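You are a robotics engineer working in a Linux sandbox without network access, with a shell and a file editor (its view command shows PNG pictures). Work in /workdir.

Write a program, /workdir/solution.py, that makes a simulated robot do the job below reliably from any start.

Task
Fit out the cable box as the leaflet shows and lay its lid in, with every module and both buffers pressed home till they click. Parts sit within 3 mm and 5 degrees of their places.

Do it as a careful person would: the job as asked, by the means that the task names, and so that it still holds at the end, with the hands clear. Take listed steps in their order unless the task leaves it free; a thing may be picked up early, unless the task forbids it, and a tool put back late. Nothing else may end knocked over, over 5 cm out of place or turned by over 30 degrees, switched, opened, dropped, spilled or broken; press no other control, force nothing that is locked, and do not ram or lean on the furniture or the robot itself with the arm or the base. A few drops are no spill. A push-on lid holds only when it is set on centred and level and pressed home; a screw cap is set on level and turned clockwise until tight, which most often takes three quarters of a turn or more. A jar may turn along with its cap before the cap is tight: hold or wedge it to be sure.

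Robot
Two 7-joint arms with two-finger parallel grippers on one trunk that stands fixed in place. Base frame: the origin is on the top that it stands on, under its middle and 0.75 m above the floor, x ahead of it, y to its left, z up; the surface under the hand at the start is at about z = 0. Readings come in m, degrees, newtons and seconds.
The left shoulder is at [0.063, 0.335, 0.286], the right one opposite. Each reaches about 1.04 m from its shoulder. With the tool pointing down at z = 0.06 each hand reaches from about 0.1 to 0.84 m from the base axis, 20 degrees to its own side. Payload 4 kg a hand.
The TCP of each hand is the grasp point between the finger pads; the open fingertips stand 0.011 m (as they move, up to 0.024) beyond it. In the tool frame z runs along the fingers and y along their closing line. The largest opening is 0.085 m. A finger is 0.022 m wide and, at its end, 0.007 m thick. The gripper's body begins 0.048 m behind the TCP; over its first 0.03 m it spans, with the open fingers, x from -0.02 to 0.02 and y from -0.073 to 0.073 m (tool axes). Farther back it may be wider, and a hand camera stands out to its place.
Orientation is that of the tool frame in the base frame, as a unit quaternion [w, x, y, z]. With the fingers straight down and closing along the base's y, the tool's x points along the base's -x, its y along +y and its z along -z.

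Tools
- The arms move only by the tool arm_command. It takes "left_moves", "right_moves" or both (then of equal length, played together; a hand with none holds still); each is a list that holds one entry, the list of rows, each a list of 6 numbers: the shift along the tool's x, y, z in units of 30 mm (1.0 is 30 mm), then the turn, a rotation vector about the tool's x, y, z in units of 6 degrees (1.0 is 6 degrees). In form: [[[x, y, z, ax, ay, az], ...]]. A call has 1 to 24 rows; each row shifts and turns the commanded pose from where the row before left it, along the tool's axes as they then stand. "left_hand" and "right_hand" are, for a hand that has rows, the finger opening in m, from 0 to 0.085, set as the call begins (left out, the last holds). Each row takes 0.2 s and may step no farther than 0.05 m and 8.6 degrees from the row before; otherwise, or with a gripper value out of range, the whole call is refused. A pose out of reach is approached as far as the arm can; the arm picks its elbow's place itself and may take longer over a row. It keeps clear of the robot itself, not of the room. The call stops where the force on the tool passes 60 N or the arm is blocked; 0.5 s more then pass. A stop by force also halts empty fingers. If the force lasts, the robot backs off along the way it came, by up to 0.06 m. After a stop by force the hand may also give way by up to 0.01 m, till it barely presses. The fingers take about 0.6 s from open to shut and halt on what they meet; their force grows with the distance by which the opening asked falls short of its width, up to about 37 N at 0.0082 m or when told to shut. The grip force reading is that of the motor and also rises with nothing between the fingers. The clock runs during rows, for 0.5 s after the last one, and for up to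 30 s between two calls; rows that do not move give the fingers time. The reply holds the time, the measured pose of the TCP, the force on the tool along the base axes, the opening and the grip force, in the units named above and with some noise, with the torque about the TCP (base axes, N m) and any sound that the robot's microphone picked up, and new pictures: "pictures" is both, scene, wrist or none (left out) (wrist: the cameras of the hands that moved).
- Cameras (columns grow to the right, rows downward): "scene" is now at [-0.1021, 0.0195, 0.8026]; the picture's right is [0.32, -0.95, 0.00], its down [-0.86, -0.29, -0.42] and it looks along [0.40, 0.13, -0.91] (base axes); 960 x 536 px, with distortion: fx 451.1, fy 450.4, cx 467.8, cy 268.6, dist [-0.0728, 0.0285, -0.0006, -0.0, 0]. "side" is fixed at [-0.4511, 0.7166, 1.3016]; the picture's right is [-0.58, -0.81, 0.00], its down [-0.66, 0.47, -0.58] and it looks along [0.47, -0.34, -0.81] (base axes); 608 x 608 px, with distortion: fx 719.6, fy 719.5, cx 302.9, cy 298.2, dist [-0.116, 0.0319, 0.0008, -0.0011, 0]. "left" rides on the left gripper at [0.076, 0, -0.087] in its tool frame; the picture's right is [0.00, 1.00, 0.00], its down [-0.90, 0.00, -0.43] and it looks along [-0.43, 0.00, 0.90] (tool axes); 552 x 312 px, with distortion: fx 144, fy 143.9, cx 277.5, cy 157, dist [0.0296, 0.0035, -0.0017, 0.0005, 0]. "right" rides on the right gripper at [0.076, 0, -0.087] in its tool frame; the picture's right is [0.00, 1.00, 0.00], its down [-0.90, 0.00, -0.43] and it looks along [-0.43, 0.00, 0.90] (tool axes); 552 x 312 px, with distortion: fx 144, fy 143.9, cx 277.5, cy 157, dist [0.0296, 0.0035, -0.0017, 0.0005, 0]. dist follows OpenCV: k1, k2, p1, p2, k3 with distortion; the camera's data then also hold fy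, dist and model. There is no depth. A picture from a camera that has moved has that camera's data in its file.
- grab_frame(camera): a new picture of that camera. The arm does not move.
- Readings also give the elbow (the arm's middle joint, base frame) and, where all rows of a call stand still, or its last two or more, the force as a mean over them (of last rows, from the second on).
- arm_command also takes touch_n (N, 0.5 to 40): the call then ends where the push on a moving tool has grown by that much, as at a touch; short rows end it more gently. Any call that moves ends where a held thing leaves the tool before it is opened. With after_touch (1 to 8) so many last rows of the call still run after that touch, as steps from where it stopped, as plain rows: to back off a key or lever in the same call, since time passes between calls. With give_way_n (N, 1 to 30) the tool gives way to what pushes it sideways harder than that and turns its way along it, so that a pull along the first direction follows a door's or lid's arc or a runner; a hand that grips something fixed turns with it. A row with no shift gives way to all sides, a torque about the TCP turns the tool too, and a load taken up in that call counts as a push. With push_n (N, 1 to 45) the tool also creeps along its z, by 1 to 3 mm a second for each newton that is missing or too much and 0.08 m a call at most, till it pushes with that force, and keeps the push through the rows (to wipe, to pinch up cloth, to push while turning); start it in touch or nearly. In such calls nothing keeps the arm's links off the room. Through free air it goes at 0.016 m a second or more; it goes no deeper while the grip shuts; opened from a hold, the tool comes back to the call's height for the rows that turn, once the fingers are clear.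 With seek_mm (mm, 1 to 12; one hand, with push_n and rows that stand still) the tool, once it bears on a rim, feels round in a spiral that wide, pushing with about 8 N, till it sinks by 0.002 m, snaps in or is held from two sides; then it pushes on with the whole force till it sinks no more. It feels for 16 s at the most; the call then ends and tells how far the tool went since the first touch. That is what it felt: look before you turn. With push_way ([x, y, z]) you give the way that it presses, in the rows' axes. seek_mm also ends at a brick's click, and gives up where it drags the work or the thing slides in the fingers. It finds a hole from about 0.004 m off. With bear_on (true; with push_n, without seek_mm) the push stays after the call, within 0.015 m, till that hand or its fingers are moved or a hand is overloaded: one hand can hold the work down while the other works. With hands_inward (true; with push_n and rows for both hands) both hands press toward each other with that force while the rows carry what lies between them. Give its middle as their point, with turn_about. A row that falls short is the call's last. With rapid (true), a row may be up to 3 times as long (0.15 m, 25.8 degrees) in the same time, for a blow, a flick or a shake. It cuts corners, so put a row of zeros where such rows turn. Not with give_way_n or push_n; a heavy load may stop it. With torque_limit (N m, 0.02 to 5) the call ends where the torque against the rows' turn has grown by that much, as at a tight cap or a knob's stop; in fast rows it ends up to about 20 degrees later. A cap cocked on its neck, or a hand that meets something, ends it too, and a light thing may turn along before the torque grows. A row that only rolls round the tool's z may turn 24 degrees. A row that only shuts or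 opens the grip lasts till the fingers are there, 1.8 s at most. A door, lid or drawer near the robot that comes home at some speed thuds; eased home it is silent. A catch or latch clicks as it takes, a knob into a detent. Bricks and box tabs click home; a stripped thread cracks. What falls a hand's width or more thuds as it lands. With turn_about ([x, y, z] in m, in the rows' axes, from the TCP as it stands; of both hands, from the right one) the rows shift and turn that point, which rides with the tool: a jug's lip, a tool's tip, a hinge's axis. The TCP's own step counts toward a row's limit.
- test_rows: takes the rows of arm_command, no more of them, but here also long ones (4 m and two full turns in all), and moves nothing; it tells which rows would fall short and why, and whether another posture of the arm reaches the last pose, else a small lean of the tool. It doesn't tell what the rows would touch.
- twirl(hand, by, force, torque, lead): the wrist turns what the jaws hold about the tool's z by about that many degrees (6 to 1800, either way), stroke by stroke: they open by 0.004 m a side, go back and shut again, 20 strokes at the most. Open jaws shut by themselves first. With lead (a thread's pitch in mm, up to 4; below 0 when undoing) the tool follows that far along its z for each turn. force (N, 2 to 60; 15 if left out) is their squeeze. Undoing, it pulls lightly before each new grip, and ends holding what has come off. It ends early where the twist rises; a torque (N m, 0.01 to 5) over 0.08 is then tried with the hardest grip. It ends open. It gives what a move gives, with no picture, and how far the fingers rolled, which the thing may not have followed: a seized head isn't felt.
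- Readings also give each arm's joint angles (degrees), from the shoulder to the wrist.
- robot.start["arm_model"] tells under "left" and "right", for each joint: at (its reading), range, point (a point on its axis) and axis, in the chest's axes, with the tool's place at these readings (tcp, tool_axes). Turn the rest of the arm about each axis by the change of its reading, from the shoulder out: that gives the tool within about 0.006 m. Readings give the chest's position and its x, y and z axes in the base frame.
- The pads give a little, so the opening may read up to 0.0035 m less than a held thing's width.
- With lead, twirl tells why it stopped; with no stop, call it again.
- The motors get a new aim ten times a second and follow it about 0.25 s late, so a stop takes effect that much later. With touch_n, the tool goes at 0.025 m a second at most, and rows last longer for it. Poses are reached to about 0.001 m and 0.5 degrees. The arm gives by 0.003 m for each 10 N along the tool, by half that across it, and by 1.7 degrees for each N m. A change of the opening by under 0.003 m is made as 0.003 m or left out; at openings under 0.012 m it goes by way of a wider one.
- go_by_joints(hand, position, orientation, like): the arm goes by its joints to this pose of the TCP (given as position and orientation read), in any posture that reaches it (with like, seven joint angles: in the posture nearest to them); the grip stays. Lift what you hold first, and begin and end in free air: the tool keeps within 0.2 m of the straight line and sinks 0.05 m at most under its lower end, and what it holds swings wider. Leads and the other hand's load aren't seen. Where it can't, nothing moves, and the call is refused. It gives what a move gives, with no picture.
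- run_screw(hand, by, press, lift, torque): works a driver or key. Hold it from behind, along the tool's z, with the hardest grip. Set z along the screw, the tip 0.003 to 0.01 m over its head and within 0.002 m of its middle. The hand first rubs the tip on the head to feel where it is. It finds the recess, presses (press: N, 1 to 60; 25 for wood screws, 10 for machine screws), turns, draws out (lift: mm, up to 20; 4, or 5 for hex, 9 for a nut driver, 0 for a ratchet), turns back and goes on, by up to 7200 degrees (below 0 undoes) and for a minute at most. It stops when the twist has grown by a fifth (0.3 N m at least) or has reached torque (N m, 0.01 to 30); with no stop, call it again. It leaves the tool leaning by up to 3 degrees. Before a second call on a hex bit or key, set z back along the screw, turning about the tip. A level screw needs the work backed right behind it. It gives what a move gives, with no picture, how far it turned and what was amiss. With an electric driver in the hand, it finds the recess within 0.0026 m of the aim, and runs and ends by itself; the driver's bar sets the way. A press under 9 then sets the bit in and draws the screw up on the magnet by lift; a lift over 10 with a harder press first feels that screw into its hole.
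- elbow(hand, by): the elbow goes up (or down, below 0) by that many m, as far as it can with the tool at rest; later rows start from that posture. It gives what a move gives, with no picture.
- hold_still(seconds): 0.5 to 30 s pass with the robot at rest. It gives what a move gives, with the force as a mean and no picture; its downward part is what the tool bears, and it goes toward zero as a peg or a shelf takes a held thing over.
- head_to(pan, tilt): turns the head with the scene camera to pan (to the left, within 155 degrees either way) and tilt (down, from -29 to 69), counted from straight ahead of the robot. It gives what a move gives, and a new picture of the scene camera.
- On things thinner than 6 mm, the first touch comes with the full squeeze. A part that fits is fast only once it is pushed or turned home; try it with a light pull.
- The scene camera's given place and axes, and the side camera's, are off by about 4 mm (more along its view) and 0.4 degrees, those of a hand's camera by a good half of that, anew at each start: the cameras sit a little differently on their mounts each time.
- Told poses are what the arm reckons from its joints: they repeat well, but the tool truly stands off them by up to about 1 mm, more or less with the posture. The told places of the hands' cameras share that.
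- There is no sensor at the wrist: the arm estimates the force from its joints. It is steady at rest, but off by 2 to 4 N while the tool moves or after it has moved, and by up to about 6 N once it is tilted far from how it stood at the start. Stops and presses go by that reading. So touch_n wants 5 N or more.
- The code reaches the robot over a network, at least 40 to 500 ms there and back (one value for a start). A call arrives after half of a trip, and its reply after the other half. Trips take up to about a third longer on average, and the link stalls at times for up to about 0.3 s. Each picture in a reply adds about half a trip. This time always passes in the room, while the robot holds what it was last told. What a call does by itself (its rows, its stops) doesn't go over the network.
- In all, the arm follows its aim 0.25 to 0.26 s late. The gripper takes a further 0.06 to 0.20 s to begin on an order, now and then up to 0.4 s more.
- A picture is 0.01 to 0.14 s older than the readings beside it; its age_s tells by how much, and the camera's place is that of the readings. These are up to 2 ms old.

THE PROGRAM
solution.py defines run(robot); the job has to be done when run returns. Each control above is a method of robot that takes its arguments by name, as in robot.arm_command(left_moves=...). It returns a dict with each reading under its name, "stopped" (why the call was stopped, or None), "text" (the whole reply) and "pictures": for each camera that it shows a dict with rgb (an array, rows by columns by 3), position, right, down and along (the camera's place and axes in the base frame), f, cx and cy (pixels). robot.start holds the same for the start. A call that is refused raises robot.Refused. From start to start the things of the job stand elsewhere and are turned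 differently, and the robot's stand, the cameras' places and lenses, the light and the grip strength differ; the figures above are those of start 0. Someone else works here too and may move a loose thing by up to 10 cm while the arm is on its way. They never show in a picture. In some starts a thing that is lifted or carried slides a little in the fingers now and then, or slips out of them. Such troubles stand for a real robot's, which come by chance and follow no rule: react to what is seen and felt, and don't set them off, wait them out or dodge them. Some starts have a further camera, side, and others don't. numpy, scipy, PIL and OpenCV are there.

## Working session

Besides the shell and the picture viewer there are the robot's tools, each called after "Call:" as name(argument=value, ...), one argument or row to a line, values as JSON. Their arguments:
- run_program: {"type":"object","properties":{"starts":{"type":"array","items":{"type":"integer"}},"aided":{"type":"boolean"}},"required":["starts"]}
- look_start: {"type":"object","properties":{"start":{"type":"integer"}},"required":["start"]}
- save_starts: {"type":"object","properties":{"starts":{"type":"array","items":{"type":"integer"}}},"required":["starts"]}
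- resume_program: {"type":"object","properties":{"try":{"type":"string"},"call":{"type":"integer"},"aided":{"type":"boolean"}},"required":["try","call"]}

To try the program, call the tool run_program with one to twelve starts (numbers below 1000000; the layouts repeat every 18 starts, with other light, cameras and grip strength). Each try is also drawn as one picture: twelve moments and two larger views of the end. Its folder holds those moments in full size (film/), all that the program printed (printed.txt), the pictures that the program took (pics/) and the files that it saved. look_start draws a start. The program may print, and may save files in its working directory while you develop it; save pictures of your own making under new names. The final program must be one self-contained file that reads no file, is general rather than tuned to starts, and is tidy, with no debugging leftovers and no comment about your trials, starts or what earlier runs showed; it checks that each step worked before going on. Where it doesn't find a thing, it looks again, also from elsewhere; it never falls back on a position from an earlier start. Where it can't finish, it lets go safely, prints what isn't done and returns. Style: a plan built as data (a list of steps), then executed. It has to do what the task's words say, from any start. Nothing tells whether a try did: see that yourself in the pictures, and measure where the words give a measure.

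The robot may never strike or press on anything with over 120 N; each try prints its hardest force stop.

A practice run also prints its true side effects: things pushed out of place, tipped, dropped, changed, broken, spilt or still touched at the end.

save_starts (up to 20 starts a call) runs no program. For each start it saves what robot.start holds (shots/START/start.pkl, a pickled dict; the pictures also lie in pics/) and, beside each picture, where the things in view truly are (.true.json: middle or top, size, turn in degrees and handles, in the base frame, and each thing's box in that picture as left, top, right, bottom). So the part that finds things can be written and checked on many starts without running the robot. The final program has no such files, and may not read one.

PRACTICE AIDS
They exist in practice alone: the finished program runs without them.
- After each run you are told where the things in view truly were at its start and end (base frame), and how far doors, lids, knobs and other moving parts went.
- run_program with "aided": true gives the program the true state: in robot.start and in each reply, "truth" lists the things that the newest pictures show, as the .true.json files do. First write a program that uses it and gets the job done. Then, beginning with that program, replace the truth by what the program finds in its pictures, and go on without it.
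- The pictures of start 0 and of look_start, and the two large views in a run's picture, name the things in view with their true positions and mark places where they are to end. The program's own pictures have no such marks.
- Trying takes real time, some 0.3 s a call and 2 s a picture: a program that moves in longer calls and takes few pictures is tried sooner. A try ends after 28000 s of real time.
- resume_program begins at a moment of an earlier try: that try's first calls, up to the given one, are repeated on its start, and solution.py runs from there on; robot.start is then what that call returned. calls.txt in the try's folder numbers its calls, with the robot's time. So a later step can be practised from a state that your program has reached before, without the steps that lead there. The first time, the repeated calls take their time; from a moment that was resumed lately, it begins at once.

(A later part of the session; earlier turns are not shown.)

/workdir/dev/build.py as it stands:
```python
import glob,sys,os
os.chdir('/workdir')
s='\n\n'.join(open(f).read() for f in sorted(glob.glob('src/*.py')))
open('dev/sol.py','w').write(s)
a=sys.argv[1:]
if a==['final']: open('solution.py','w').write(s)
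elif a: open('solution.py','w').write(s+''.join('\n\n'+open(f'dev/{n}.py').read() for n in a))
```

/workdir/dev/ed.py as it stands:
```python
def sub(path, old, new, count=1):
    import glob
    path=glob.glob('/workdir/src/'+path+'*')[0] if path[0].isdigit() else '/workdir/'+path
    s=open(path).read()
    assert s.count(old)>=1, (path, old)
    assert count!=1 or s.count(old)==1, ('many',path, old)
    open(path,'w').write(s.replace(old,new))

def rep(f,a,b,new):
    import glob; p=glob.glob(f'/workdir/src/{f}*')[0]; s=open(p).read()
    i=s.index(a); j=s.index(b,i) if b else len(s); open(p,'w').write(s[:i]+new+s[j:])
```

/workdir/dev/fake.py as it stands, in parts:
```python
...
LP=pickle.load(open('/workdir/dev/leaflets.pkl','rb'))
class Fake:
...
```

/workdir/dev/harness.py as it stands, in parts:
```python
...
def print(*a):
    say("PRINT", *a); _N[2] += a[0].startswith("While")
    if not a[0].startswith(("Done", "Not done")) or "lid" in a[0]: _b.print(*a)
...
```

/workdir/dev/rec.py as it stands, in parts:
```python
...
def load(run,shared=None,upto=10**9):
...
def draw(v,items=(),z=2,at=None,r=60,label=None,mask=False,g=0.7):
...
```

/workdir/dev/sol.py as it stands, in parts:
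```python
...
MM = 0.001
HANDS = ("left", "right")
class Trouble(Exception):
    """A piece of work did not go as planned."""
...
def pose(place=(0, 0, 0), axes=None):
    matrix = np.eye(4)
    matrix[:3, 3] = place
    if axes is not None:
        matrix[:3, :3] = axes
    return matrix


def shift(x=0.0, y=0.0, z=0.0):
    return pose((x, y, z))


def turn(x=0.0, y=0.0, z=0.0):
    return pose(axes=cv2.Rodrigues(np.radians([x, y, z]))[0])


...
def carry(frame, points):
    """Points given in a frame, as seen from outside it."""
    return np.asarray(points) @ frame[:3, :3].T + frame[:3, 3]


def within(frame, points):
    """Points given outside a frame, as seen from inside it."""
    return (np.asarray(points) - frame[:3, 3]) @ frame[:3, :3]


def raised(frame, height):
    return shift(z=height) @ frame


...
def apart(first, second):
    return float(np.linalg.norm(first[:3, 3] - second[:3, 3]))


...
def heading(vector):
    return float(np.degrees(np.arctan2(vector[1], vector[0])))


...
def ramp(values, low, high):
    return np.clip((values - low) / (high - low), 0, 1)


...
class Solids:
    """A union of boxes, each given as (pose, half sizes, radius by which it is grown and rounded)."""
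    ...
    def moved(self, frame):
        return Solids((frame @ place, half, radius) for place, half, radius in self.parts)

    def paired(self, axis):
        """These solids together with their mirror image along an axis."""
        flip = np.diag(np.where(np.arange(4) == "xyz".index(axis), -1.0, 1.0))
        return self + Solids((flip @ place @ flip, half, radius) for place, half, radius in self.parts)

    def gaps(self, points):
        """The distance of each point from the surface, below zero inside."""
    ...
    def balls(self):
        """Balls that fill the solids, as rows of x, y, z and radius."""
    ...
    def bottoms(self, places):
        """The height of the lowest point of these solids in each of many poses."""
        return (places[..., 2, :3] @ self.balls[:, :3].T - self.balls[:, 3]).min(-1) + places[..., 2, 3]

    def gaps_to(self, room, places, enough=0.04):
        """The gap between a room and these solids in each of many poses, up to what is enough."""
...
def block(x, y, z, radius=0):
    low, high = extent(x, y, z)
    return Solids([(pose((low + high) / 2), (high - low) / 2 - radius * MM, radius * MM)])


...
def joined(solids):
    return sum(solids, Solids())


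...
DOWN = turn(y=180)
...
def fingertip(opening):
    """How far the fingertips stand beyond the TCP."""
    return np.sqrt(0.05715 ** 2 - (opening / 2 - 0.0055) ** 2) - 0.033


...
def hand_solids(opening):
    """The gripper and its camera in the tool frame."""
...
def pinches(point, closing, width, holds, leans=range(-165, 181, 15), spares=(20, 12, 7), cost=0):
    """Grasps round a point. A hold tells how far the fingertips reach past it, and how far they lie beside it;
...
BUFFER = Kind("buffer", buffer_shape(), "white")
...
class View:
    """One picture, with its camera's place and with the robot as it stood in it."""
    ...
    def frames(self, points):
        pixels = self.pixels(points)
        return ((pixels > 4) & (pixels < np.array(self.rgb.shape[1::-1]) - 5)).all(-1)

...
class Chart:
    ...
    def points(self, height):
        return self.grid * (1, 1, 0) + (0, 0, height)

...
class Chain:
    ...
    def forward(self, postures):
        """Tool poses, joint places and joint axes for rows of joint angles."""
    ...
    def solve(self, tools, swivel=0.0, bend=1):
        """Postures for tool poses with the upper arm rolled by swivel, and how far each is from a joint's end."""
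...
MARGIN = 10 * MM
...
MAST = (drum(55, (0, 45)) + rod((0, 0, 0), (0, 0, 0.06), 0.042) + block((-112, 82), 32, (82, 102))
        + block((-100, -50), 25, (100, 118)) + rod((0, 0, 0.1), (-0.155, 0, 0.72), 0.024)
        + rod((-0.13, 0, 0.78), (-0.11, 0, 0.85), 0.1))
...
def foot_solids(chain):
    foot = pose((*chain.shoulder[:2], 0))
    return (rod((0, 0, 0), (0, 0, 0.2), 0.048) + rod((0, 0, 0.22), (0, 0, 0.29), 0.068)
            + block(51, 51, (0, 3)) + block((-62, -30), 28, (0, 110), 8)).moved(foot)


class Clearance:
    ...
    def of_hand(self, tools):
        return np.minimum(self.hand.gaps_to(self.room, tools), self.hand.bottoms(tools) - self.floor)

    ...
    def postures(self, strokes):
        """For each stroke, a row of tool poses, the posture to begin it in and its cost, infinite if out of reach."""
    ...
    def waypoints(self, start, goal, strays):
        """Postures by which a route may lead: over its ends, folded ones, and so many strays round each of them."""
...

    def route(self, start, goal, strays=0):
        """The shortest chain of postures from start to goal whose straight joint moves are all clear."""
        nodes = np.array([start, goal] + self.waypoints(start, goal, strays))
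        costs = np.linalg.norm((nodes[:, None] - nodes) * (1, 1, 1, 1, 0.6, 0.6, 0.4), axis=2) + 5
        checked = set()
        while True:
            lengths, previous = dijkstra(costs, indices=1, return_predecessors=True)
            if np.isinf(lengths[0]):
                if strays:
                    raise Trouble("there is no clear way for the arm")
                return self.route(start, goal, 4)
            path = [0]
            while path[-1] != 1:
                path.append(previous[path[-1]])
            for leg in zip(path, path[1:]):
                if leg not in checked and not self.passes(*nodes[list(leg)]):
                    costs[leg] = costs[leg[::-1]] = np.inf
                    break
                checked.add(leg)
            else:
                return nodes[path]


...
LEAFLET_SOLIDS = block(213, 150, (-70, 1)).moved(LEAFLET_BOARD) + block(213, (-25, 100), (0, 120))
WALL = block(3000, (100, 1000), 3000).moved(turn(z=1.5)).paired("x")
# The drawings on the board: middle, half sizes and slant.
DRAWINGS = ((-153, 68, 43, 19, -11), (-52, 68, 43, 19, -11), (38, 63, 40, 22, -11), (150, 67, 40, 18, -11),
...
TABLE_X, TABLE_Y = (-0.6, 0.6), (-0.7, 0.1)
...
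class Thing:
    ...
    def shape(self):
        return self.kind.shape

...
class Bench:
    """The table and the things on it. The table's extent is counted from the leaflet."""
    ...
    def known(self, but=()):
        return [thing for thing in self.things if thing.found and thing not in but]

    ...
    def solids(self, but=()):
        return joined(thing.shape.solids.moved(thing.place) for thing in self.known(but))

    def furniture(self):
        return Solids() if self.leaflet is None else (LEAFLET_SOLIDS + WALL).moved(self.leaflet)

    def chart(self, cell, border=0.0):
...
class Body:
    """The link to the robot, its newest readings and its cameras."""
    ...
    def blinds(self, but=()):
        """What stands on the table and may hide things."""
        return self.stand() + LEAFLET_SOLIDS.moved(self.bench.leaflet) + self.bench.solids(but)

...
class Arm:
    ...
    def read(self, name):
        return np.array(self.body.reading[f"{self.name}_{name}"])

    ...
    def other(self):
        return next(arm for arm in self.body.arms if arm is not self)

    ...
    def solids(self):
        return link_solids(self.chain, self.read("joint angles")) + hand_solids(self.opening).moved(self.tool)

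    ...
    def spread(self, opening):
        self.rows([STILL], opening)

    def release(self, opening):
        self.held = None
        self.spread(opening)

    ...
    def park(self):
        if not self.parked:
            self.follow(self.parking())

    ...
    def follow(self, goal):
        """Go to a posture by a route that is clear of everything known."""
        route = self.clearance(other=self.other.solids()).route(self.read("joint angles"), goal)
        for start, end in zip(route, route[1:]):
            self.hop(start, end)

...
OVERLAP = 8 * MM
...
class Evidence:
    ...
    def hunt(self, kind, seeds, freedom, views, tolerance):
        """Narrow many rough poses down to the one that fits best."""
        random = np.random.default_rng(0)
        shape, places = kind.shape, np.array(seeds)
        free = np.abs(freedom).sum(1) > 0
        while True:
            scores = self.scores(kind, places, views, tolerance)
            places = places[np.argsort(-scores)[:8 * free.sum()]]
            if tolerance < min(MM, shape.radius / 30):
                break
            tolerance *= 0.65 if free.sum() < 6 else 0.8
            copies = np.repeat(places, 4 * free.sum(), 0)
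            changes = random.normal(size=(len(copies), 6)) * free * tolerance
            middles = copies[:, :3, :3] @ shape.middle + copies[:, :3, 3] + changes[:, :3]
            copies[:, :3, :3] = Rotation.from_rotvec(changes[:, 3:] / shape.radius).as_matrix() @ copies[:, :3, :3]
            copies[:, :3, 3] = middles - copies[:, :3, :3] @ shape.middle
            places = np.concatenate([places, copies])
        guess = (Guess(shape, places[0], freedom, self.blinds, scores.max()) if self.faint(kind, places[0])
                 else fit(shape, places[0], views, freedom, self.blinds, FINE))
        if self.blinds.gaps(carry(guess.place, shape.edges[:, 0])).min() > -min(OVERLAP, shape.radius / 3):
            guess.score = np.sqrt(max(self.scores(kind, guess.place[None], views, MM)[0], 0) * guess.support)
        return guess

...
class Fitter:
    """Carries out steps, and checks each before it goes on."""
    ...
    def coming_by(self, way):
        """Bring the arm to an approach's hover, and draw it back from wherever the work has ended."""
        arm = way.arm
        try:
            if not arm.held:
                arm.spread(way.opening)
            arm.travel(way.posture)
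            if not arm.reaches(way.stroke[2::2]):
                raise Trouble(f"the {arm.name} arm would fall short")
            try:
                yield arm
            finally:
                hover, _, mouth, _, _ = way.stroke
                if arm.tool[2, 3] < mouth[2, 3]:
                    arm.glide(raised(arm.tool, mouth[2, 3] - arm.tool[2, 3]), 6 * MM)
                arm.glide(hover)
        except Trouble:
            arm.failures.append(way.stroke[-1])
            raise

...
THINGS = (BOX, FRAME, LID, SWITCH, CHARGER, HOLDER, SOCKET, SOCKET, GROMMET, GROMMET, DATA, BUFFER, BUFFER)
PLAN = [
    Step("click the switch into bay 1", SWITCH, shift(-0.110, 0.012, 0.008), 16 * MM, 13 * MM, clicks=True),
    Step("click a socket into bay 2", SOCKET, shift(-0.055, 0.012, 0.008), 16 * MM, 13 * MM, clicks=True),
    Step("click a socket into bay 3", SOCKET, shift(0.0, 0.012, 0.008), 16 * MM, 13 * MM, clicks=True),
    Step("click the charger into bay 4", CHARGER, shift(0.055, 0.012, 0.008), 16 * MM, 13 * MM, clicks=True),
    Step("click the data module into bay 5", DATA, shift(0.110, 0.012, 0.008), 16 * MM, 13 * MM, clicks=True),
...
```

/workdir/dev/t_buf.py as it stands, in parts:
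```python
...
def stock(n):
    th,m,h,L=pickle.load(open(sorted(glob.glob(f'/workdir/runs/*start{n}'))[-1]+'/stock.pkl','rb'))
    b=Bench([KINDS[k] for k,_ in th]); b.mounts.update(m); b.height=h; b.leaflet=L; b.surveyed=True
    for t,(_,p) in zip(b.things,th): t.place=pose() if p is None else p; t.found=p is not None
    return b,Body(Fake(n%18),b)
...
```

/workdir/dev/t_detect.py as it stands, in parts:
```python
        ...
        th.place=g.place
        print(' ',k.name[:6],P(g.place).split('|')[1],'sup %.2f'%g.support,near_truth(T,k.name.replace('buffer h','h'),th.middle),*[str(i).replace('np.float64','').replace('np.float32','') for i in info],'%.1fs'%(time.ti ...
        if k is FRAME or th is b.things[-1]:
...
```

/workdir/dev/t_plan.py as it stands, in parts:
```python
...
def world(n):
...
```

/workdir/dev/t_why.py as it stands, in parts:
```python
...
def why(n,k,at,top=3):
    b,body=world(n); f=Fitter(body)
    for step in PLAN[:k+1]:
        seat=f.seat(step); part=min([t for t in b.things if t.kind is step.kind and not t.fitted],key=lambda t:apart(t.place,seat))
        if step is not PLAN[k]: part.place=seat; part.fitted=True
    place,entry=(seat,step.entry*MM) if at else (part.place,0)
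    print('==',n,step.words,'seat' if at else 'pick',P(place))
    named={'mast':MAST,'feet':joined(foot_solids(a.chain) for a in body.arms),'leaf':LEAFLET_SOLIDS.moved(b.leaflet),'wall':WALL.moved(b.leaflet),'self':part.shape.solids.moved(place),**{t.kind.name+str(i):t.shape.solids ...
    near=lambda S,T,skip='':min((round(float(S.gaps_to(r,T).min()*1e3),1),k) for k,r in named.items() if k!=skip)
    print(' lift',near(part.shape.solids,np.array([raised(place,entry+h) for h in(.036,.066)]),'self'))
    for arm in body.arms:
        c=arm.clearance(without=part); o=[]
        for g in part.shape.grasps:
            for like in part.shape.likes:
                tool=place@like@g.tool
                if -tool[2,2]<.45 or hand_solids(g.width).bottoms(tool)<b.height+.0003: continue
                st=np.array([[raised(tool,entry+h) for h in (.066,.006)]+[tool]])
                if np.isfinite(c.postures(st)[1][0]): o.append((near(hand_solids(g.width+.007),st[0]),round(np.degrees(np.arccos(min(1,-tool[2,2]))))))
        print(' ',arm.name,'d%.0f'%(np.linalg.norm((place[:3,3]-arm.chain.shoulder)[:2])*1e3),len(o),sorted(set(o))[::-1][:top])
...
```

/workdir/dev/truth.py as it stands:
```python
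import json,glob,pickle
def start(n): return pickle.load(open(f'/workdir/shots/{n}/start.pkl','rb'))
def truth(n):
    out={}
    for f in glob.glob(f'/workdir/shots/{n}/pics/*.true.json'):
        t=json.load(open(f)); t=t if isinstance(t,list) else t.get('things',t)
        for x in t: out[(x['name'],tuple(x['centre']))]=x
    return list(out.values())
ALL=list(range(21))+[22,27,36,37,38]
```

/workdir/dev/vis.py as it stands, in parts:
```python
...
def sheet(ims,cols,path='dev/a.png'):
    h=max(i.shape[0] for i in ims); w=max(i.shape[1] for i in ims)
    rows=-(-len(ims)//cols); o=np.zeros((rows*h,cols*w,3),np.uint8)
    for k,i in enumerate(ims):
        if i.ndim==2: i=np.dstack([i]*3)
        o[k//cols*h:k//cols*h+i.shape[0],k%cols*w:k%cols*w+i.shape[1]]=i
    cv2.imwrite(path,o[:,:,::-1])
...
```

```bash
cd /workdir/dev; cat > t_room.py <<'E'
from fake import *
for n in sorted(LP):
    s=start(n); L=LP[n]
    print(n,[ (within(L,np.array(s[h+'_position']))[:2]*1e3).round().astype(int).tolist() for h in HANDS],[(within(L,np.array([.06,y,0]))[:2]*1e3).round().astype(int).tolist() for y in (.335,-.335)],end=' ; ')
E
python t_room.py; echo; for r in 41 42 47 49 50 51 52; do python - <<E
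import pickle
s=pickle.load(open('/workdir/runs/023_start$r/stock.pkl','rb'))[0]
print($r,[(k[:3],None if p is None else (p[:2,3]*1e3).round().astype(int).tolist()) for k,p in s if p is None or k in('grommet','buffer')])
E
done; grep -n "note\|STEP" ../runs/023_start41/log.txt | head -32 | sed -e 's/| yaw //g' -e 's/ tilt / /g'
```

```text
0 [[-278, -101], [134, -172]] [[-192, -471], [477, -506]] ; 1 [[-118, -129], [402, -100]] [[-511, -549], [157, -502]] ; 2 [[62, -79], [357, -486]] [[-533, -131], [-93, -636]] ; 3 [[32, -172], [491, -428]] [[-455, -173], [58, -604]] ; 4 [[102, -21], [330, -369]] [[-503, -133], [3, -572]] ; 5 [[-54, -187], [309, -423]] [[-531, -191], [-25, -631]] ; 6 [[-16, -150], [402, -528]] [[-489, -105], [-32, -595]] ; 7 [[28, -204], [500, -451]] [[-469, -167], [21, -624]] ; 8 [[-28, -93], [514, -275]] [[-479, -521], [186, -603]] ; 9 [[-74, -202], [305, -165]] [[-280, -567], [389, -602]] ; 10 [[43, -177], [454, -578]] [[-452, -93], [-4, -591]] ; 11 [[109, -175], [507, -488]] [[-458, -203], [47, -643]] ; 12 [[96, -71], [315, -614]] [[-492, -114], [-70, -634]] ; 13 [[-94, -187], [109, -604]] [[-430, 14], [-337, -649]] ; 14 [[-450, -175], [115, -228]] [[-183, -588], [481, -495]] ; 15 [[65, -58], [292, -541]] [[-536, -139], [-63, -613]] ; 16 [[-25, -140], [366, -115]] [[-138, -620], [525, -527]] ; 17 [[29, -205], [449, -527]] [[-462, -105], [-31, -618]] ; 
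41 [('gro', [-113, 156]), ('gro', [-182, 1]), ('buf', [105, -106]), ('buf', [52, -98])]
42 [('gro', [-93, -244]), ('gro', [-194, 83]), ('buf', None), ('buf', None)]
47 [('gro', [156, 372]), ('gro', [94, 62]), ('buf', [61, -179]), ('buf', None)]
49 [('gro', [16, -118]), ('gro', [-67, -250]), ('buf', [263, -285]), ('buf', [108, -122])]
50 [('gro', [223, 398]), ('gro', [286, 419]), ('buf', [310, 507]), ('buf', [153, 358])]
51 [('gro', [65, -122]), ('gro', [-95, -13]), ('buf', [229, -301]), ('buf', [13, -228])]
52 [('gro', [280, 479]), ('gro', [229, 515]), ('buf', [261, 365]), ('buf', [248, 329])]
59: note box (289.8 -152.2 -12.3 -51.0 0.0) sup 0.81 shown 1890 score 0.63 ok
62: note frame (288.7 89.4 -11.6 -50.5 0.0) sup 0.87 shown 1596 score 0.64 ok
65: note lid (507.8 -202.1 -10.9 -230.8 0.0) sup 0.88 shown 645 score 0.62 ok
68: note switch (420.2 -456.8 -10.1 -212.8 0.0) sup 0.96 shown 134 score 0.76 ok
70: note charger (521.4 -426.3 -10.1 3.3 0.0) sup 0.97 shown 150 score 0.74 ok
72: note buffer holder (152.2 67.8 7.9 -50.6 90.0) sup 0.88 shown 184 score 0.69 ok
74: note socket (545.7 -535.7 -10.1 -82.5 0.0) sup 0.89 shown 151 score 0.66 ok
76: note socket (189.5 -323.4 -10.1 -10.8 0.0) sup 0.89 shown 150 score 0.68 ok
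78: note grommet (-112.8 155.7 -10.1 59.0 0.0) sup 0.87 shown 104 score 0.62 ok
80: note grommet (-181.8 -0.0 -10.1 10.4 0.0) sup 0.84 shown 63 score 0.57 ok
82: note data module (189.3 -223.3 -10.1 -146.9 0.0) sup 0.91 shown 118 score 0.73 ok
93: note buffer (103.7 -107.2 -3.7 89.3 90.0) sup 0.72 shown 0 score 0.72 ok
108: note buffer (50.6 -98.1 -3.7 -233.6 90.0) sup 0.63 shown 0 score 0.63 ok
121:STEP click the switch into bay 1 call 67
134: note switch (419.8 -456.7 -6.6 -213.2 0.0) sup 0.95 shown 141 score 0.74 ok
141: note switch (419.6 -457.0 -6.6 -213.3 0.0) sup 0.97 shown 57 score 0.00 ok
152: note switch (230.2 -60.8 80.6 -231.2 0.3) sup 0.81 shown 77 score 0.00 ok
154: note box (290.0 -154.8 -6.6 -51.0 0.0) sup 0.97 shown 166 score 0.00 ok
158: note switch (230.9 -62.3 23.2 -231.1 0.2) sup 0.79 shown 77 score 0.00 ok
160: note box (290.5 -154.7 -6.6 -51.0 0.0) sup 0.95 shown 313 score 0.00 ok
175: note box (290.1 -154.7 -6.6 -51.0 0.0) sup 0.95 shown 245 score 0.00 ok
177:STEP click a socket into bay 2 call 103
188: note socket (189.4 -323.5 -6.6 -10.7 0.0) sup 0.92 shown 150 score 0.71 ok
195: note socket (189.1 -323.4 -6.6 -10.9 0.0) sup 0.86 shown 74 score 0.00 ok
235: note box (289.6 -154.3 -6.6 -51.0 0.0) sup 0.78 shown 2567 score 0.00 ok
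242: note box (289.6 -154.2 -6.6 -51.1 0.0) sup 0.80 shown 1108 score 0.00 ok
244: note socket (251.2 -117.3 21.6 -120.8 42.1) sup 0.72 shown 192 score 0.56 ok
252: note box (289.5 -154.0 -6.6 -51.1 0.0) sup 0.94 shown 919 score 0.00 ok
253: note socket (251.0 -117.0 21.6 -120.9 42.1) sup 0.75 shown 187 score 0.58 ok
261: note socket (251.3 -117.4 21.6 -120.9 42.1) sup 0.82 shown 71 score 0.00 ok
285: note socket (-180.6 93.7 -6.6 45.6 0.0) sup 0.90 shown 196 score 0.63 ok
292: note socket (-180.3 94.2 -6.6 45.6 0.0) sup 0.93 shown 56 score 0.00 ok
```

```bash
cd /workdir/dev; cat > t_carry.py <<'E'
from fake import *
import re,sys
for d in sorted(glob.glob('/workdir/runs/'+sys.argv[1]+'*')):
    L=pickle.load(open(d+'/stock.pkl','rb'))[3]; o=[]; held=None
    for l in open(d+'/log.txt'):
        if l.startswith(' move'):
            if held and pts: o.append((held,pts))
            held=l.split()[1][:3]; pts=[]; on=False
        m=re.search(r'c\d+ t(\d+) .*\} \((\S+) (\S+) (\S+) \|.* w([\d.]+)',l)
        if m and held:
            w=float(m[5])
            if "_hand': 0.0}" in l and w>4: on=True
            elif "_hand'" in l or w<2: on=False
            if on and ('go_' in l or not pts): pts.append([float(m[i]) for i in (2,3,4,1)])
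    if held and pts: o.append((held,pts))
    s=''
    for h,p in o:
        p=np.array(p); x,y,_=within(L,p[:,:3]/1e3).T; b=np.min([x+.6,.6-x,y+.7])*1e3
        s+=' %s(z%.0f b%.0f t%.0f)'%(h,p[:,2].max(),b,np.ptp(p[:,3])) if p[:,2].max()>170 or b<50 else ' .'
    print(d[-7:],s)
E
python t_carry.py 02[23]
```

```text
start19  . . . . dat(z349 b87 t13) . . . . . buf(z184 b210 t15) . . . .
start20  . . . . . . . . buf(z195 b176 t14) . buf(z193 b178 t8) . .
start21  . . . . . gro(z227 b84 t12) gro(z349 b167 t11) fra(z185 b399 t8) buf(z349 b-141 t18) buf(z226 b67 t20) .
start22  . . . . . . gro(z226 b99 t12) gro(z226 b45 t17) . buf(z349 b99 t18) buf(z226 b77 t14) buf(z350 b8 t23) buf(z227 b-8 t22) .
start25  . . . . . . . . buf(z350 b66 t18) buf(z226 b-6 t16) buf(z226 b98 t14) buf(z226 b5 t16) .
start26  . . . . . . . . . . . . . . buf(z226 b149 t16) . buf(z227 b291 t15) . . . .
start28  . . . . . . . . . fra(z185 b395 t8) buf(z227 b221 t15) buf(z227 b-7 t17) buf(z350 b125 t11) buf(z350 b-17 t19) .
start30  . . . . . . gro(z227 b51 t11) fra(z187 b261 t10) buf(z226 b24 t20) buf(z349 b37 t22) buf(z226 b150 t16) .
start41  . . soc(z227 b92 t15) soc(z226 b98 t18) . . . gro(z226 b93 t10) gro(z226 b97 t9) . gro(z226 b-26 t18) gro(z226 b95 t187) gro(z227 b95 t179) gro(z227 b95 t11)
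start42  . . . . cha(z350 b101 t16) cha(z191 b-76 t17) cha(z227 b99 t12) . . gro(z227 b91 t14) fra(z185 b387 t8) buf(z349 b95 t19) buf(z227 b1 t19)
start47  . swi(z226 b-131 t24) swi(z227 b100 t18)
start49  . . . . . . . gro(z226 b35 t14) . . . buf(z257 b300 t15) . . .
start50  . . . . . . . dat(z198 b167 t11) . . . . . buf(z177 b196 t18) . buf(z188 b242 t14) .
start51  . . . . . . . gro(z227 b94 t13) . . . buf(z350 b130 t10) . .
start52  . . soc(z320 b168 t24) . . . . . buf(z178 b246 t14) buf(z237 b278 t15) .
```

```bash
cd /workdir/dev; cat > t_x.py <<'E'
from fake import *
b=Bench(THINGS); body=Body(Fake(0),b); c=body.arms[0].chain
for r in (.23,.25,.27,.33,.45):
    q,s=c.solve([pose((c.shoulder[0]+r,c.shoulder[1],.13))@DOWN],0,1); print(r,q.round(),s)
E
python t_x.py; python - <<'E'
from ed import sub, rep
sub('50','''.moved(turn(z=1.5)).paired("x")''','''.moved(turn(z=1.5)).paired("x")
FENCES = block((900, 2000), 3000, 3000).paired("x")''')
sub('52','''        return Solids() if self.leaflet is None else (LEAFLET_SOLIDS + WALL).moved(self.leaflet)
''','''        """The leaflet, the wall, and the rest of the room past either end of the table."""
        return Solids() if self.leaflet is None else (LEAFLET_SOLIDS + WALL + FENCES).moved(self.leaflet)

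    def peril(self, points):
        """How bad it would be to drop a thing from these points: from high up, or near the table's edge."""
        x, y, _ = np.moveaxis(within(self.leaflet, points), -1, 0)
        border = np.min([x - TABLE_X[0], TABLE_X[1] - x, y - TABLE_Y[0]], 0)
        return 8 * ramp(border, 0.12, 0) + 2 * ramp(points[..., 2] - self.height, 0.14, 0.35)
''')
sub('45','''    def route(self, start, goal, strays=0):
        """The shortest chain of postures from start to goal whose straight joint moves are all clear."""
        nodes = np.array([start, goal] + self.waypoints(start, goal, strays))
        costs = np.linalg.norm((nodes[:, None] - nodes) * (1, 1, 1, 1, 0.6, 0.6, 0.4), axis=2) + 5
''','''    def route(self, start, goal, peril=None, strays=0):
        """The shortest and least perilous chain of postures from start to goal whose straight joint moves are clear."""
        nodes = np.array([start, goal] + self.waypoints(start, goal, strays))
        costs = np.linalg.norm((nodes[:, None] - nodes) * (1, 1, 1, 1, 0.6, 0.6, 0.4), axis=2) + 5
        if peril:
            passing = np.linspace(nodes[:, None], nodes, 9)[1:4:2].reshape(-1, 7)
            perils = peril(self.chain.forward(passing)[0][:, :3, 3]).reshape(2, *costs.shape).mean(0)
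            costs *= 1 + (perils + perils.T) / 2
''')
sub('45','return self.route(start, goal, 4)','return self.route(start, goal, peril, 3)')
sub('55','''        route = self.clearance(other=self.other.solids()).route(self.read("joint angles"), goal)
''','''        peril = self.body.bench.peril if self.held else None
        route = self.clearance(other=self.other.solids()).route(self.read("joint angles"), goal, peril)
''')
sub('55','''    def release(self, opening):''','''    def ready_fingers(self, opening):
        """Set the empty fingers to an opening, away from everything if they might meet something here."""
        before, clearance = self.opening, self.clearance()
        clearance.hand = joined(hand_solids(width) for width in np.linspace(before, opening, 7))
        if abs(opening - before) > MM and clearance.of_hand(self.tool) < MARGIN / 2:
            self.park()
        self.spread(opening)
        if self.opening > 1.1 * opening + 1.5 * MM:
            self.spread(before)
            raise Trouble(f"something is between the {self.name} fingers")

    def release(self, opening):''')
sub('75','''            if not arm.held:
                arm.spread(way.opening)
''','''            if not arm.held:
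                arm.ready_fingers(way.opening)
''')
sub('62','''        if self.blinds.gaps(carry(guess.place, shape.edges[:, 0])).min() > -min(OVERLAP, shape.radius / 3):
''','''        cores = carry(guess.place, shape.solids.balls[shape.solids.balls[:, 3] > 0, :3])
        overlap = -self.blinds.gaps(carry(guess.place, shape.edges[:, 0])).min()
        if overlap < min(OVERLAP, shape.radius / 3) and np.mean(self.blinds.gaps(cores) < 0) < 0.45:
''')
E
```

```text
0.23 [[  -0.    8.    0.  139.   -0.   33. -180.]] [-4.72091335]
0.25 [[  -0.   10.    0.  136.   -0.   34. -180.]] [-4.74392787]
0.27 [[  -0.   12.    0.  133.   -0.   35. -180.]] [-4.76365616]
0.33 [[  -0.   19.    0.  123.   -0.   39. -180.]] [-4.80906058]
0.45 [[  -0.   31.    0.  101.    0.   48. -180.]] [-4.86517356]
```

```bash
cd /workdir/dev; python - <<'E'
from ed import sub, rep
sub('45','ELBOW_UP_FOLDS = ((-8, 130, 58), (8, 90, 82))','ELBOW_UP_FOLDS = ((8, 139, 33), (22, 118, 40), (-8, 130, 58), (8, 90, 82))')
E
python build.py; sed -i 's/step.entry\*MM/step.entry/g' t_plan.py t_why.py; head -c 900 t_buf.py; echo; OMP_NUM_THREADS=1 python t_plan.py 9 17 2>&1 | cut -c1-400; python - <<'E'
from truth import *
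for n in (9,17): print(n,[(x['name'].split()[-2][:3]+x['name'].split()[-1][:3],[round(c*1e3) for c in x['centre'][:2]],x['yaw'],x['tilt']) for x in truth(n)])
E
OMP_NUM_THREADS=1 python t_why.py 9,8,1 9,9,1 17,8,0 17,9,0 2>&1 | cut -c1-300
```

```text
from fake import *
B={127:[(261,128,140),(223,170,-131)],134:[(176,-140,120),(284,60,-68)],136:[(109,-58,119),(160,-279,-26)],142:[(244,323,-131),(265,371,71)],130:[(-74,-52,80)]}
def stock(n):
    th,m,h,L=pickle.load(open(sorted(glob.glob(f'/workdir/runs/*start{n}'))[-1]+'/stock.pkl','rb'))
    b=Bench([KINDS[k] for k,_ in th]); b.mounts.update(m); b.height=h; b.leaflet=L; b.surveyed=True
    for t,(_,p) in zip(b.things,th): t.place=pose() if p is None else p; t.found=p is not None
    return b,Body(Fake(n%18),b)
def cases():
    for n in B:
        b,body=stock(n); V=load(f'start{n}',b.mounts)
        for x,y,yaw in B[n]:
            p=np.array([x/1000,y/1000,b.height+.0064])
            vs=sorted([v for v in V if v.sees(p[None])[0] and not body.blinds().hide(v.eye,p[None]+(0,0,.01))[0]],key=lambda v:v.grain(p))
            out=[]
            for v in vs:
                if all(np.lin
9 52s fr L0.4/0.6 | bu FAIL(no hand can get at the seat ) | bu FAIL(there is no way to bring the)
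17 25s fr R0.6/0.5 | bu FAIL(no hand can get at the buffe) | bu L0.5/0.3 R2.4/1.5@30
9 [('cabbox', [152, 66], 97.0, 0), ('corgro', [-5, 98], 108.0, 0), ('corgro', [130, 448], -9.0, 0), ('flafra', [439, 270], -87.0, 0), ('flalid', [447, -102], -70.0, 0), ('swimod', [325, -338], 139.0, 0), ('socmod', [479, -328], 72.0, 0), ('socmod', [224, -199], -176.0, 0), ('chamod', [143, -244], 62.0, 0), ('datmod', [288, -101], 146.0, 0), ('lidbuf', [164, 310], -163.0, 91), ('lidbuf', [284, 376], 44.0, 180), ('boxlea', [647, 86], -86.0, 0), ('bufhol', [253, 365], -58.0, 0)]
17 [('cabbox', [243, -163], -38.0, 0), ('corgro', [190, -261], 39.0, 0), ('corgro', [-120, -139], -17.0, 0), ('flafra', [202, 115], -43.0, 0), ('flalid', [532, -153], -44.0, 0), ('swimod', [434, -534], -27.0, 0), ('socmod', [517, -438], 53.0, 0), ('socmod', [458, -237], 144.0, 0), ('chamod', [427, -394], -118.0, 0), ('datmod', [618, -401], -54.0, 0), ('lidbuf', [236, -309], -178.0, 91), ('lidbuf', [97, -268], -170.0, 91), ('boxlea', [486, 122], -40.0, 0), ('bufhol', [81, 47], -40.0, 0)]
== 9 click a buffer into the left hole seat (202.6 -58.8 36.0 | yaw 97.0 tilt 0.0)
 lift (28.1, 'frame3')
  left d414 147 [((0.5, 'frame3'), 30), ((-0.2, 'frame3'), 30), ((-0.9, 'frame3'), 30)]
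  right d306 178 [((0.5, 'frame3'), 30), ((-0.2, 'frame3'), 30), ((-0.7, 'frame3'), 49)]
== 9 click a buffer into the right hole seat (170.9 199.3 36.0 | yaw 97.0 tilt 0.0)
 lift (28.1, 'frame3')
  left d172 166 [((2.0, 'frame3'), 30), ((0.5, 'frame3'), 30), ((-0.8, 'frame3'), 45)]
  right d541 146 [((3.4, 'self'), 30), ((3.1, 'frame3'), 30), ((2.0, 'frame3'), 30)]
== 17 click a buffer into the left hole pick (105.9 -266.4 1.4 | yaw -170.0 tilt 90.0)
 lift (13.6, 'feet')
  left d598 31 [((-1.5, 'feet'), 30), ((-1.6, 'feet'), 30), ((-4.3, 'feet'), 45)]
  right d78 10 [((-4.3, 'feet'), 45), ((-4.4, 'feet'), 45), ((-6.9, 'frame3'), 45)]
== 17 click a buffer into the right hole pick (245.0 -308.7 1.4 | yaw -178.0 tilt 90.0)
 lift (40.0, 'box0')
  left d665 107 [((4.5, 'self'), 0), ((4.0, 'self'), 15), ((4.0, 'self'), 0)]
  right d186 37 [((4.0, 'self'), 15), ((3.5, 'self'), 60), ((3.5, 'self'), 45)]
```

```bash
cd /workdir/dev; cat > t_why2.py <<'E'
from t_plan import *
def setup(n,k):
    b,body=world(n); f=Fitter(body)
    for step in PLAN[:k+1]:
        seat=f.seat(step); part=min([t for t in b.things if t.kind is step.kind and not t.fitted],key=lambda t:apart(t.place,seat))
        if step is not PLAN[k]: part.place=seat; part.fitted=True
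    return b,body,part,seat,step
def why(n,k,at,sel):
    b,body,part,seat,step=setup(n,k)
    place,entry=(seat,step.entry) if at else (part.place,0)
    named={'mast':MAST,'feet':joined(foot_solids(a.chain) for a in body.arms),'leaf':LEAFLET_SOLIDS.moved(b.leaflet),**{t.kind.name+str(i):t.shape.solids.moved(t.place) for i,t in enumerate(b.known([part]))}}
    near=lambda S,T:min((round(float(S.gaps_to(r,T).min()*1e3),1),k) for k,r in named.items())
    cs=[a.clearance(without=part) for a in body.arms]
    for gi,g in enumerate(part.shape.grasps):
        if not sel(gi,g): continue
        for like in part.shape.likes:
            tool=place@like@g.tool
            if -tool[2,2]<.45 or hand_solids(g.width).bottoms(tool)<b.height+.0003: continue
            st=np.array([[raised(tool,entry+h) for h in (.066,.006)]+[tool]]); gap=near(hand_solids(g.width+.007),st[0])
            if gap[0]>-1.5: print(gi,'w%.0f'%(g.width*1e3),'lean %.0f to %.0f'%(np.degrees(np.arccos(min(1,-tool[2,2]))),heading(-tool[:3,2])),gap,[round(c.postures(st)[1][0],1) for c in cs])
if __name__=='__main__':
    why(9,8,1,lambda i,g:i<2); print(); why(17,8,0,lambda i,g:g.width>.013)
    print([(i,round(g.width*1e3),(g.tool[:3,3]*1e3).round().tolist(),g.tool[:3,2].round(1).tolist()) for i,g in enumerate(BUFFER.shape.grasps) if abs(g.width-.018)<1e-4 or i<3])
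E
OMP_NUM_THREADS=1 python t_why2.py | sed 's/np.float64//g'| cut -c1-700
```

```text
0 w12 lean 30 to 112 (-0.9, 'frame3') [(4.7), (0.2)]
0 w12 lean 30 to 127 (0.5, 'frame3') [(1.7), (0.2)]
0 w12 lean 30 to -173 (-0.2, 'frame3') [(0.2), (1.7)]

35 w18 lean 45 to 100 (-0.6, 'feet') [(inf), (inf)]
123 w20 lean 45 to 118 (-0.9, 'mast') [(inf), (inf)]
[(0, 12, [16.0, 0.0, 31.0], [-0.5, 0.0, -0.9]), (1, 12, [20.0, 0.0, 12.0], [-1.0, 0.0, -0.0]), (2, 12, [20.0, 0.0, 12.0], [-1.0, 0.0, -0.0]), (33, 18, [20.0, -0.0, 9.0], [-1.0, 0.0, -0.0]), (34, 18, [20.0, -0.0, 9.0], [-1.0, 0.0, -0.0]), (35, 18, [21.0, -7.0, 9.0], [-1.0, 0.0, -0.0]), (36, 18, [21.0, 7.0, 9.0], [-1.0, 0.0, -0.0]), (37, 18, [21.0, 7.0, 9.0], [-1.0, 0.0, -0.0]), (38, 18, [21.0, -7.0, 9.0], [-1.0, 0.0, -0.0])]
```

```bash
cd /workdir/dev; sed -i 's/if gap\[0\]>-1.5:/if gap[0]>lim:/; s/def why(n,k,at,sel)/def why(n,k,at,sel,lim=-1.5)/' t_why2.py; cat > t_x.py <<'E'
from t_why2 import *
why(9,8,1,lambda i,g:i<1,-12); print(); why(17,8,0,lambda i,g:abs(g.width-.018)<1e-4,-9)
E
OMP_NUM_THREADS=1 python t_x.py | sed 's/np.float64//g'| cut -c1-700; cat > t_x2.py <<'E'
from fake import *
ims=[]
for n,p in ((17,(.097,-.268,0)),(9,(.284,.376,0)),(9,(.12,0,.05))):
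    s=start(n)
    for c in s['pictures']:
        v=View(c,s['pictures'][c],defaultdict(pose),Solids()); v.number=n
        if v.frames(np.array([p]))[0]: ims.append(draw(v,[],3,np.array(p),50))
vis.sheet(ims,5,'a.png')
E
python t_x2.py
```

```text
0 w12 lean 30 to 97 (-3.4, 'frame3') [(3.9), (0.1)]
0 w12 lean 30 to 112 (-0.9, 'frame3') [(4.7), (0.2)]
0 w12 lean 30 to 127 (0.5, 'frame3') [(1.7), (0.2)]
0 w12 lean 30 to 142 (-5.3, 'mast') [(0.5), (0.2)]
0 w12 lean 30 to 172 (-10.2, 'mast') [(inf), (inf)]
0 w12 lean 30 to -173 (-0.2, 'frame3') [(0.2), (1.7)]
0 w12 lean 30 to -158 (-2.3, 'frame3') [(0.2), (inf)]
0 w12 lean 30 to -143 (-3.1, 'frame3') [(0.2), (inf)]
0 w12 lean 30 to -128 (-2.9, 'frame3') [(0.2), (inf)]
0 w12 lean 30 to -113 (-2.6, 'frame3') [(inf), (inf)]
0 w12 lean 30 to -98 (-2.8, 'frame3') [(0.2), (inf)]
0 w12 lean 30 to -83 (-3.4, 'frame3') [(0.2), (inf)]
0 w12 lean 30 to -68 (-3.5, 'frame3') [(0.1), (inf)]
0 w12 lean 30 to -53 (-4.7, 'frame3') [(0.2), (0.6)]
0 w12 lean 30 to -38 (-4.7, 'frame3') [(0.2), (0.3)]
0 w12 lean 30 to -23 (-4.7, 'frame3') [(0.2), (0.2)]
0 w12 lean 30 to -8 (-4.7, 'frame3') [(0.2), (0.2)]
0 w12 lean 30 to 7 (-2.2, 'frame3') [(0.2), (0.2)]
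0 w12 lean 30 to 22 (-4.7, 'frame3') [(0.2), (0.1)]
0 w12 lean 30 to 37 (-4.7, 'frame3') [(0.3), (0.1)]
0 w12 lean 30 to 52 (-4.7, 'frame3') [(0.3), (0.1)]
0 w12 lean 30 to 67 (-4.7, 'frame3') [(0.4), (0.1)]
0 w12 lean 30 to 82 (-3.5, 'frame3') [(0.6), (0.1)]

35 w18 lean 45 to 100 (-0.6, 'feet') [(inf), (inf)]
38 w18 lean 30 to 100 (-1.5, 'feet') [(1.6), (inf)]
38 w18 lean 45 to 100 (-7.2, 'frame3') [(inf), (inf)]
```

View /workdir/dev/a.png

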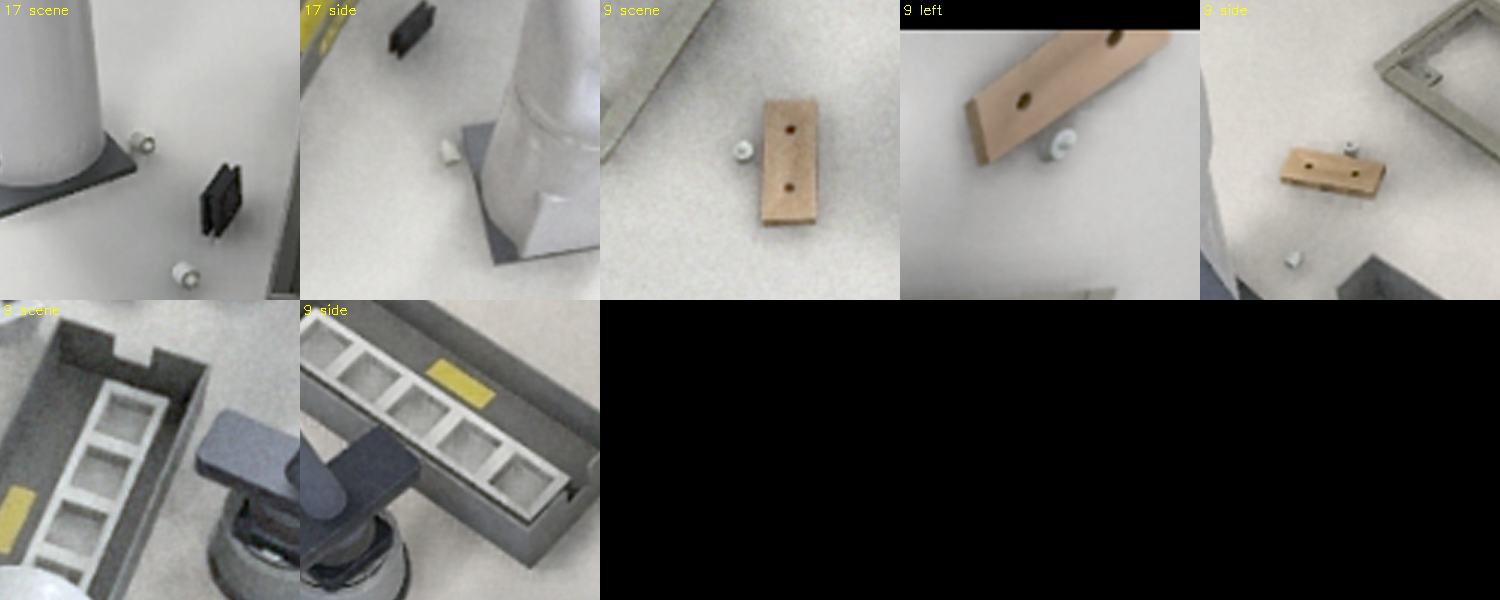

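```bash
cd /workdir/dev; cat > t_x.py <<'E'
from t_why2 import *
b,body,part,seat,step=setup(17,8); arm=body.arms[0]; c=arm.clearance(without=part); o=[]
for skew,w in ((90,18),(72,19.5),(-72,19.5),(55,20),(-55,20),(22,16),(-22,16),(0,12.5)):
  for hold in ((3,7),(3,-7),(2,10),(2,-10)):
    for lean in ([90] if skew==90 else range(45,136,15)):
      for fl,g in enumerate(pinches((0,0,9),turn(x=skew),w,[hold],[lean])):
        T=np.array([part.place@turn(z=a)@g.tool for a in np.arange(0,360,7.5)]); T=T[(-T[:,2,2]>.45)&(hand_solids(g.width).bottoms(T)>b.height+.0003)]
        if not len(T): continue
        gap=hand_solids(g.width+.007).gaps_to(c.room,T)
        for t,gp in zip(T,gap):
            if gp>0:
                st=np.array([[raised(t,h) for h in (.066,.006,0)],[pose(-t[:3,2]*.06)@raised(t,.006),raised(t,.006),t]])
                o.append((round(gp*1e3,1),skew,hold,lean,fl,'tilt %.0f to %.0f'%(np.degrees(np.arccos(-t[2,2])),heading(-t[:3,2])),c.postures(st)[1].round(1).tolist(),(hand_solids(g.width+.007).gaps_to(c.room,st).min(1)*1e3).round(1).tolist()))
for x in [x for x in sorted(o)[::-1] if min(x[-2])<9][:22]: print(*x)
E
OMP_NUM_THREADS=1 python t_x.py | sed 's/np.float64//g'| cut -c1-200
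```

```text
1.6 72 (2, 10) 105 0 tilt 44 to 93 [0.2, 0.3] [-7.7, 1.6]
1.4 72 (2, 10) 135 0 tilt 38 to 79 [0.2, 0.2] [-14.4, 1.4]
1.3 72 (3, 7) 135 0 tilt 38 to 79 [0.2, 0.2] [-12.7, 1.3]
0.9 72 (3, 7) 120 0 tilt 37 to 85 [0.2, 0.2] [-18.9, 0.9]
0.9 22 (2, 10) 120 0 tilt 38 to 51 [0.6, 0.6] [0.9, 0.9]
0.7 0 (2, 10) 120 0 tilt 33 to 34 [0.5, 0.5] [0.7, 0.7]
0.3 72 (3, -7) 105 1 tilt 22 to 88 [0.7, 0.6] [-10.3, 0.3]
0.2 55 (3, 7) 120 0 tilt 36 to 71 [0.6, 0.6] [-19.6, 0.2]
```

```bash
cd /workdir/dev; cat > t_x.py <<'E'
from t_why2 import *
b,body,part,seat,step=setup(17,8); H=hand_solids(0.); head=carry(part.place,(0,0,.012))
opts=[(az,tl,ro) for az in range(0,360,15) for tl in (0,15,30,45) for ro in range(0,360,30) if tl or ro==0]
R=np.array([turn(z=az)@turn(y=tl)@DOWN@turn(z=ro)@shift(z=-fingertip(0)) for az,tl,ro in opts]); R[:,2,3]-=H.bottoms(R)
for arm in body.arms:
    c=arm.clearance(without=part)
    T=pose(head+(0,0,.0064))@R; gap=H.gaps_to(c.room,T); st=np.array([[pose(-t[:3,2]*.06)@raised(t,.006),raised(t,.006),t] for t in T]); gap=H.gaps_to(c.room,st).min(1); cost=c.postures(st)[1]
    print(arm.name,'drag',[(round(gap[i]*1e3,1),opts[i],round(cost[i],1)) for i in np.argsort(-gap) if cost[i]<9][:6])
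    for d in range(0,360,30):
        w=turn(z=d)[:3,0]
        if part.shape.solids.gaps_to(c.room,np.array([pose(w*s)@part.place for s in (.01,.02,.03,.04)])).min()<.002: continue
        T=pose((*(part.middle-w*.026)[:2],b.height+.001))@R; st=np.array([[pose(-t[:3,2]*.06)@raised(t,.006),raised(t,.006),t,pose(w*.02)@t,pose(w*.04)@t] for t in T]); gap=H.gaps_to(c.room,st).min(1); cost=c.postures(st[:,::2])[1]
        print('  nudge',d,[(round(gap[i]*1e3,1),opts[i],round(cost[i],1)) for i in np.argsort(-gap) if cost[i]<9][:2])
E
OMP_NUM_THREADS=1 python t_x.py | sed 's/np.float64//g'| cut -c1-300
```

```text
left drag [((12.1), (90, 30, 150), (1.7)), ((12.0), (90, 30, 330), (1.5)), ((11.4), (60, 30, 60), (0.9)), ((11.4), (60, 30, 240), (0.2)), ((11.2), (0, 45, 300), (0.3)), ((11.1), (120, 30, 240), (1.7))]
  nudge 0 [((5.5), (45, 30, 30), (0.5)), ((5.3), (75, 30, 240), (0.2))]
  nudge 30 [((-6.5), (75, 30, 300), (0.3)), ((-6.5), (75, 30, 120), (0.5))]
  nudge 60 [((-9.2), (0, 45, 210), (0.2)), ((-9.2), (0, 45, 30), (0.7))]
  nudge 90 [((-4.6), (0, 45, 30), (0.7)), ((-4.6), (0, 45, 210), (0.2))]
  nudge 120 [((-0.3), (0, 45, 300), (0.3)), ((-0.6), (0, 45, 330), (0.4))]
  nudge 150 [((2.7), (75, 30, 330), (0.4)), ((2.0), (60, 30, 330), (0.3))]
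  nudge 180 [((5.8), (60, 30, 30), (0.5)), ((5.3), (75, 30, 60), (0.2))]
right drag [((11.2), (0, 45, 300), (0.9)), ((8.7), (0, 45, 210), (0.7)), ((8.7), (0, 45, 30), (1.0)), ((8.6), (90, 45, 60), (0.7)), ((8.5), (15, 45, 300), (0.8)), ((6.4), (0, 45, 240), (0.8))]
  nudge 0 [((-0.2), (0, 45, 90), (1.6)), ((-0.2), (0, 45, 270), (1.6))]
  nudge 30 [((-6.6), (90, 45, 60), (0.8)), ((-6.7), (0, 45, 0), (2.7))]
  nudge 60 [((-9.2), (0, 45, 210), (1.0)), ((-9.2), (0, 45, 30), (1.3))]
  nudge 90 [((-4.6), (345, 45, 210), (0.9)), ((-4.6), (345, 45, 30), (1.2))]
  nudge 120 [((-0.3), (0, 45, 300), (0.9)), ((-0.6), (0, 45, 330), (1.0))]
  nudge 150 [((0.8), (0, 45, 0), (2.3)), ((0.7), (0, 45, 300), (1.0))]
  nudge 180 [((-0.2), (0, 45, 90), (1.0)), ((-0.2), (0, 45, 270), (1.0))]
```

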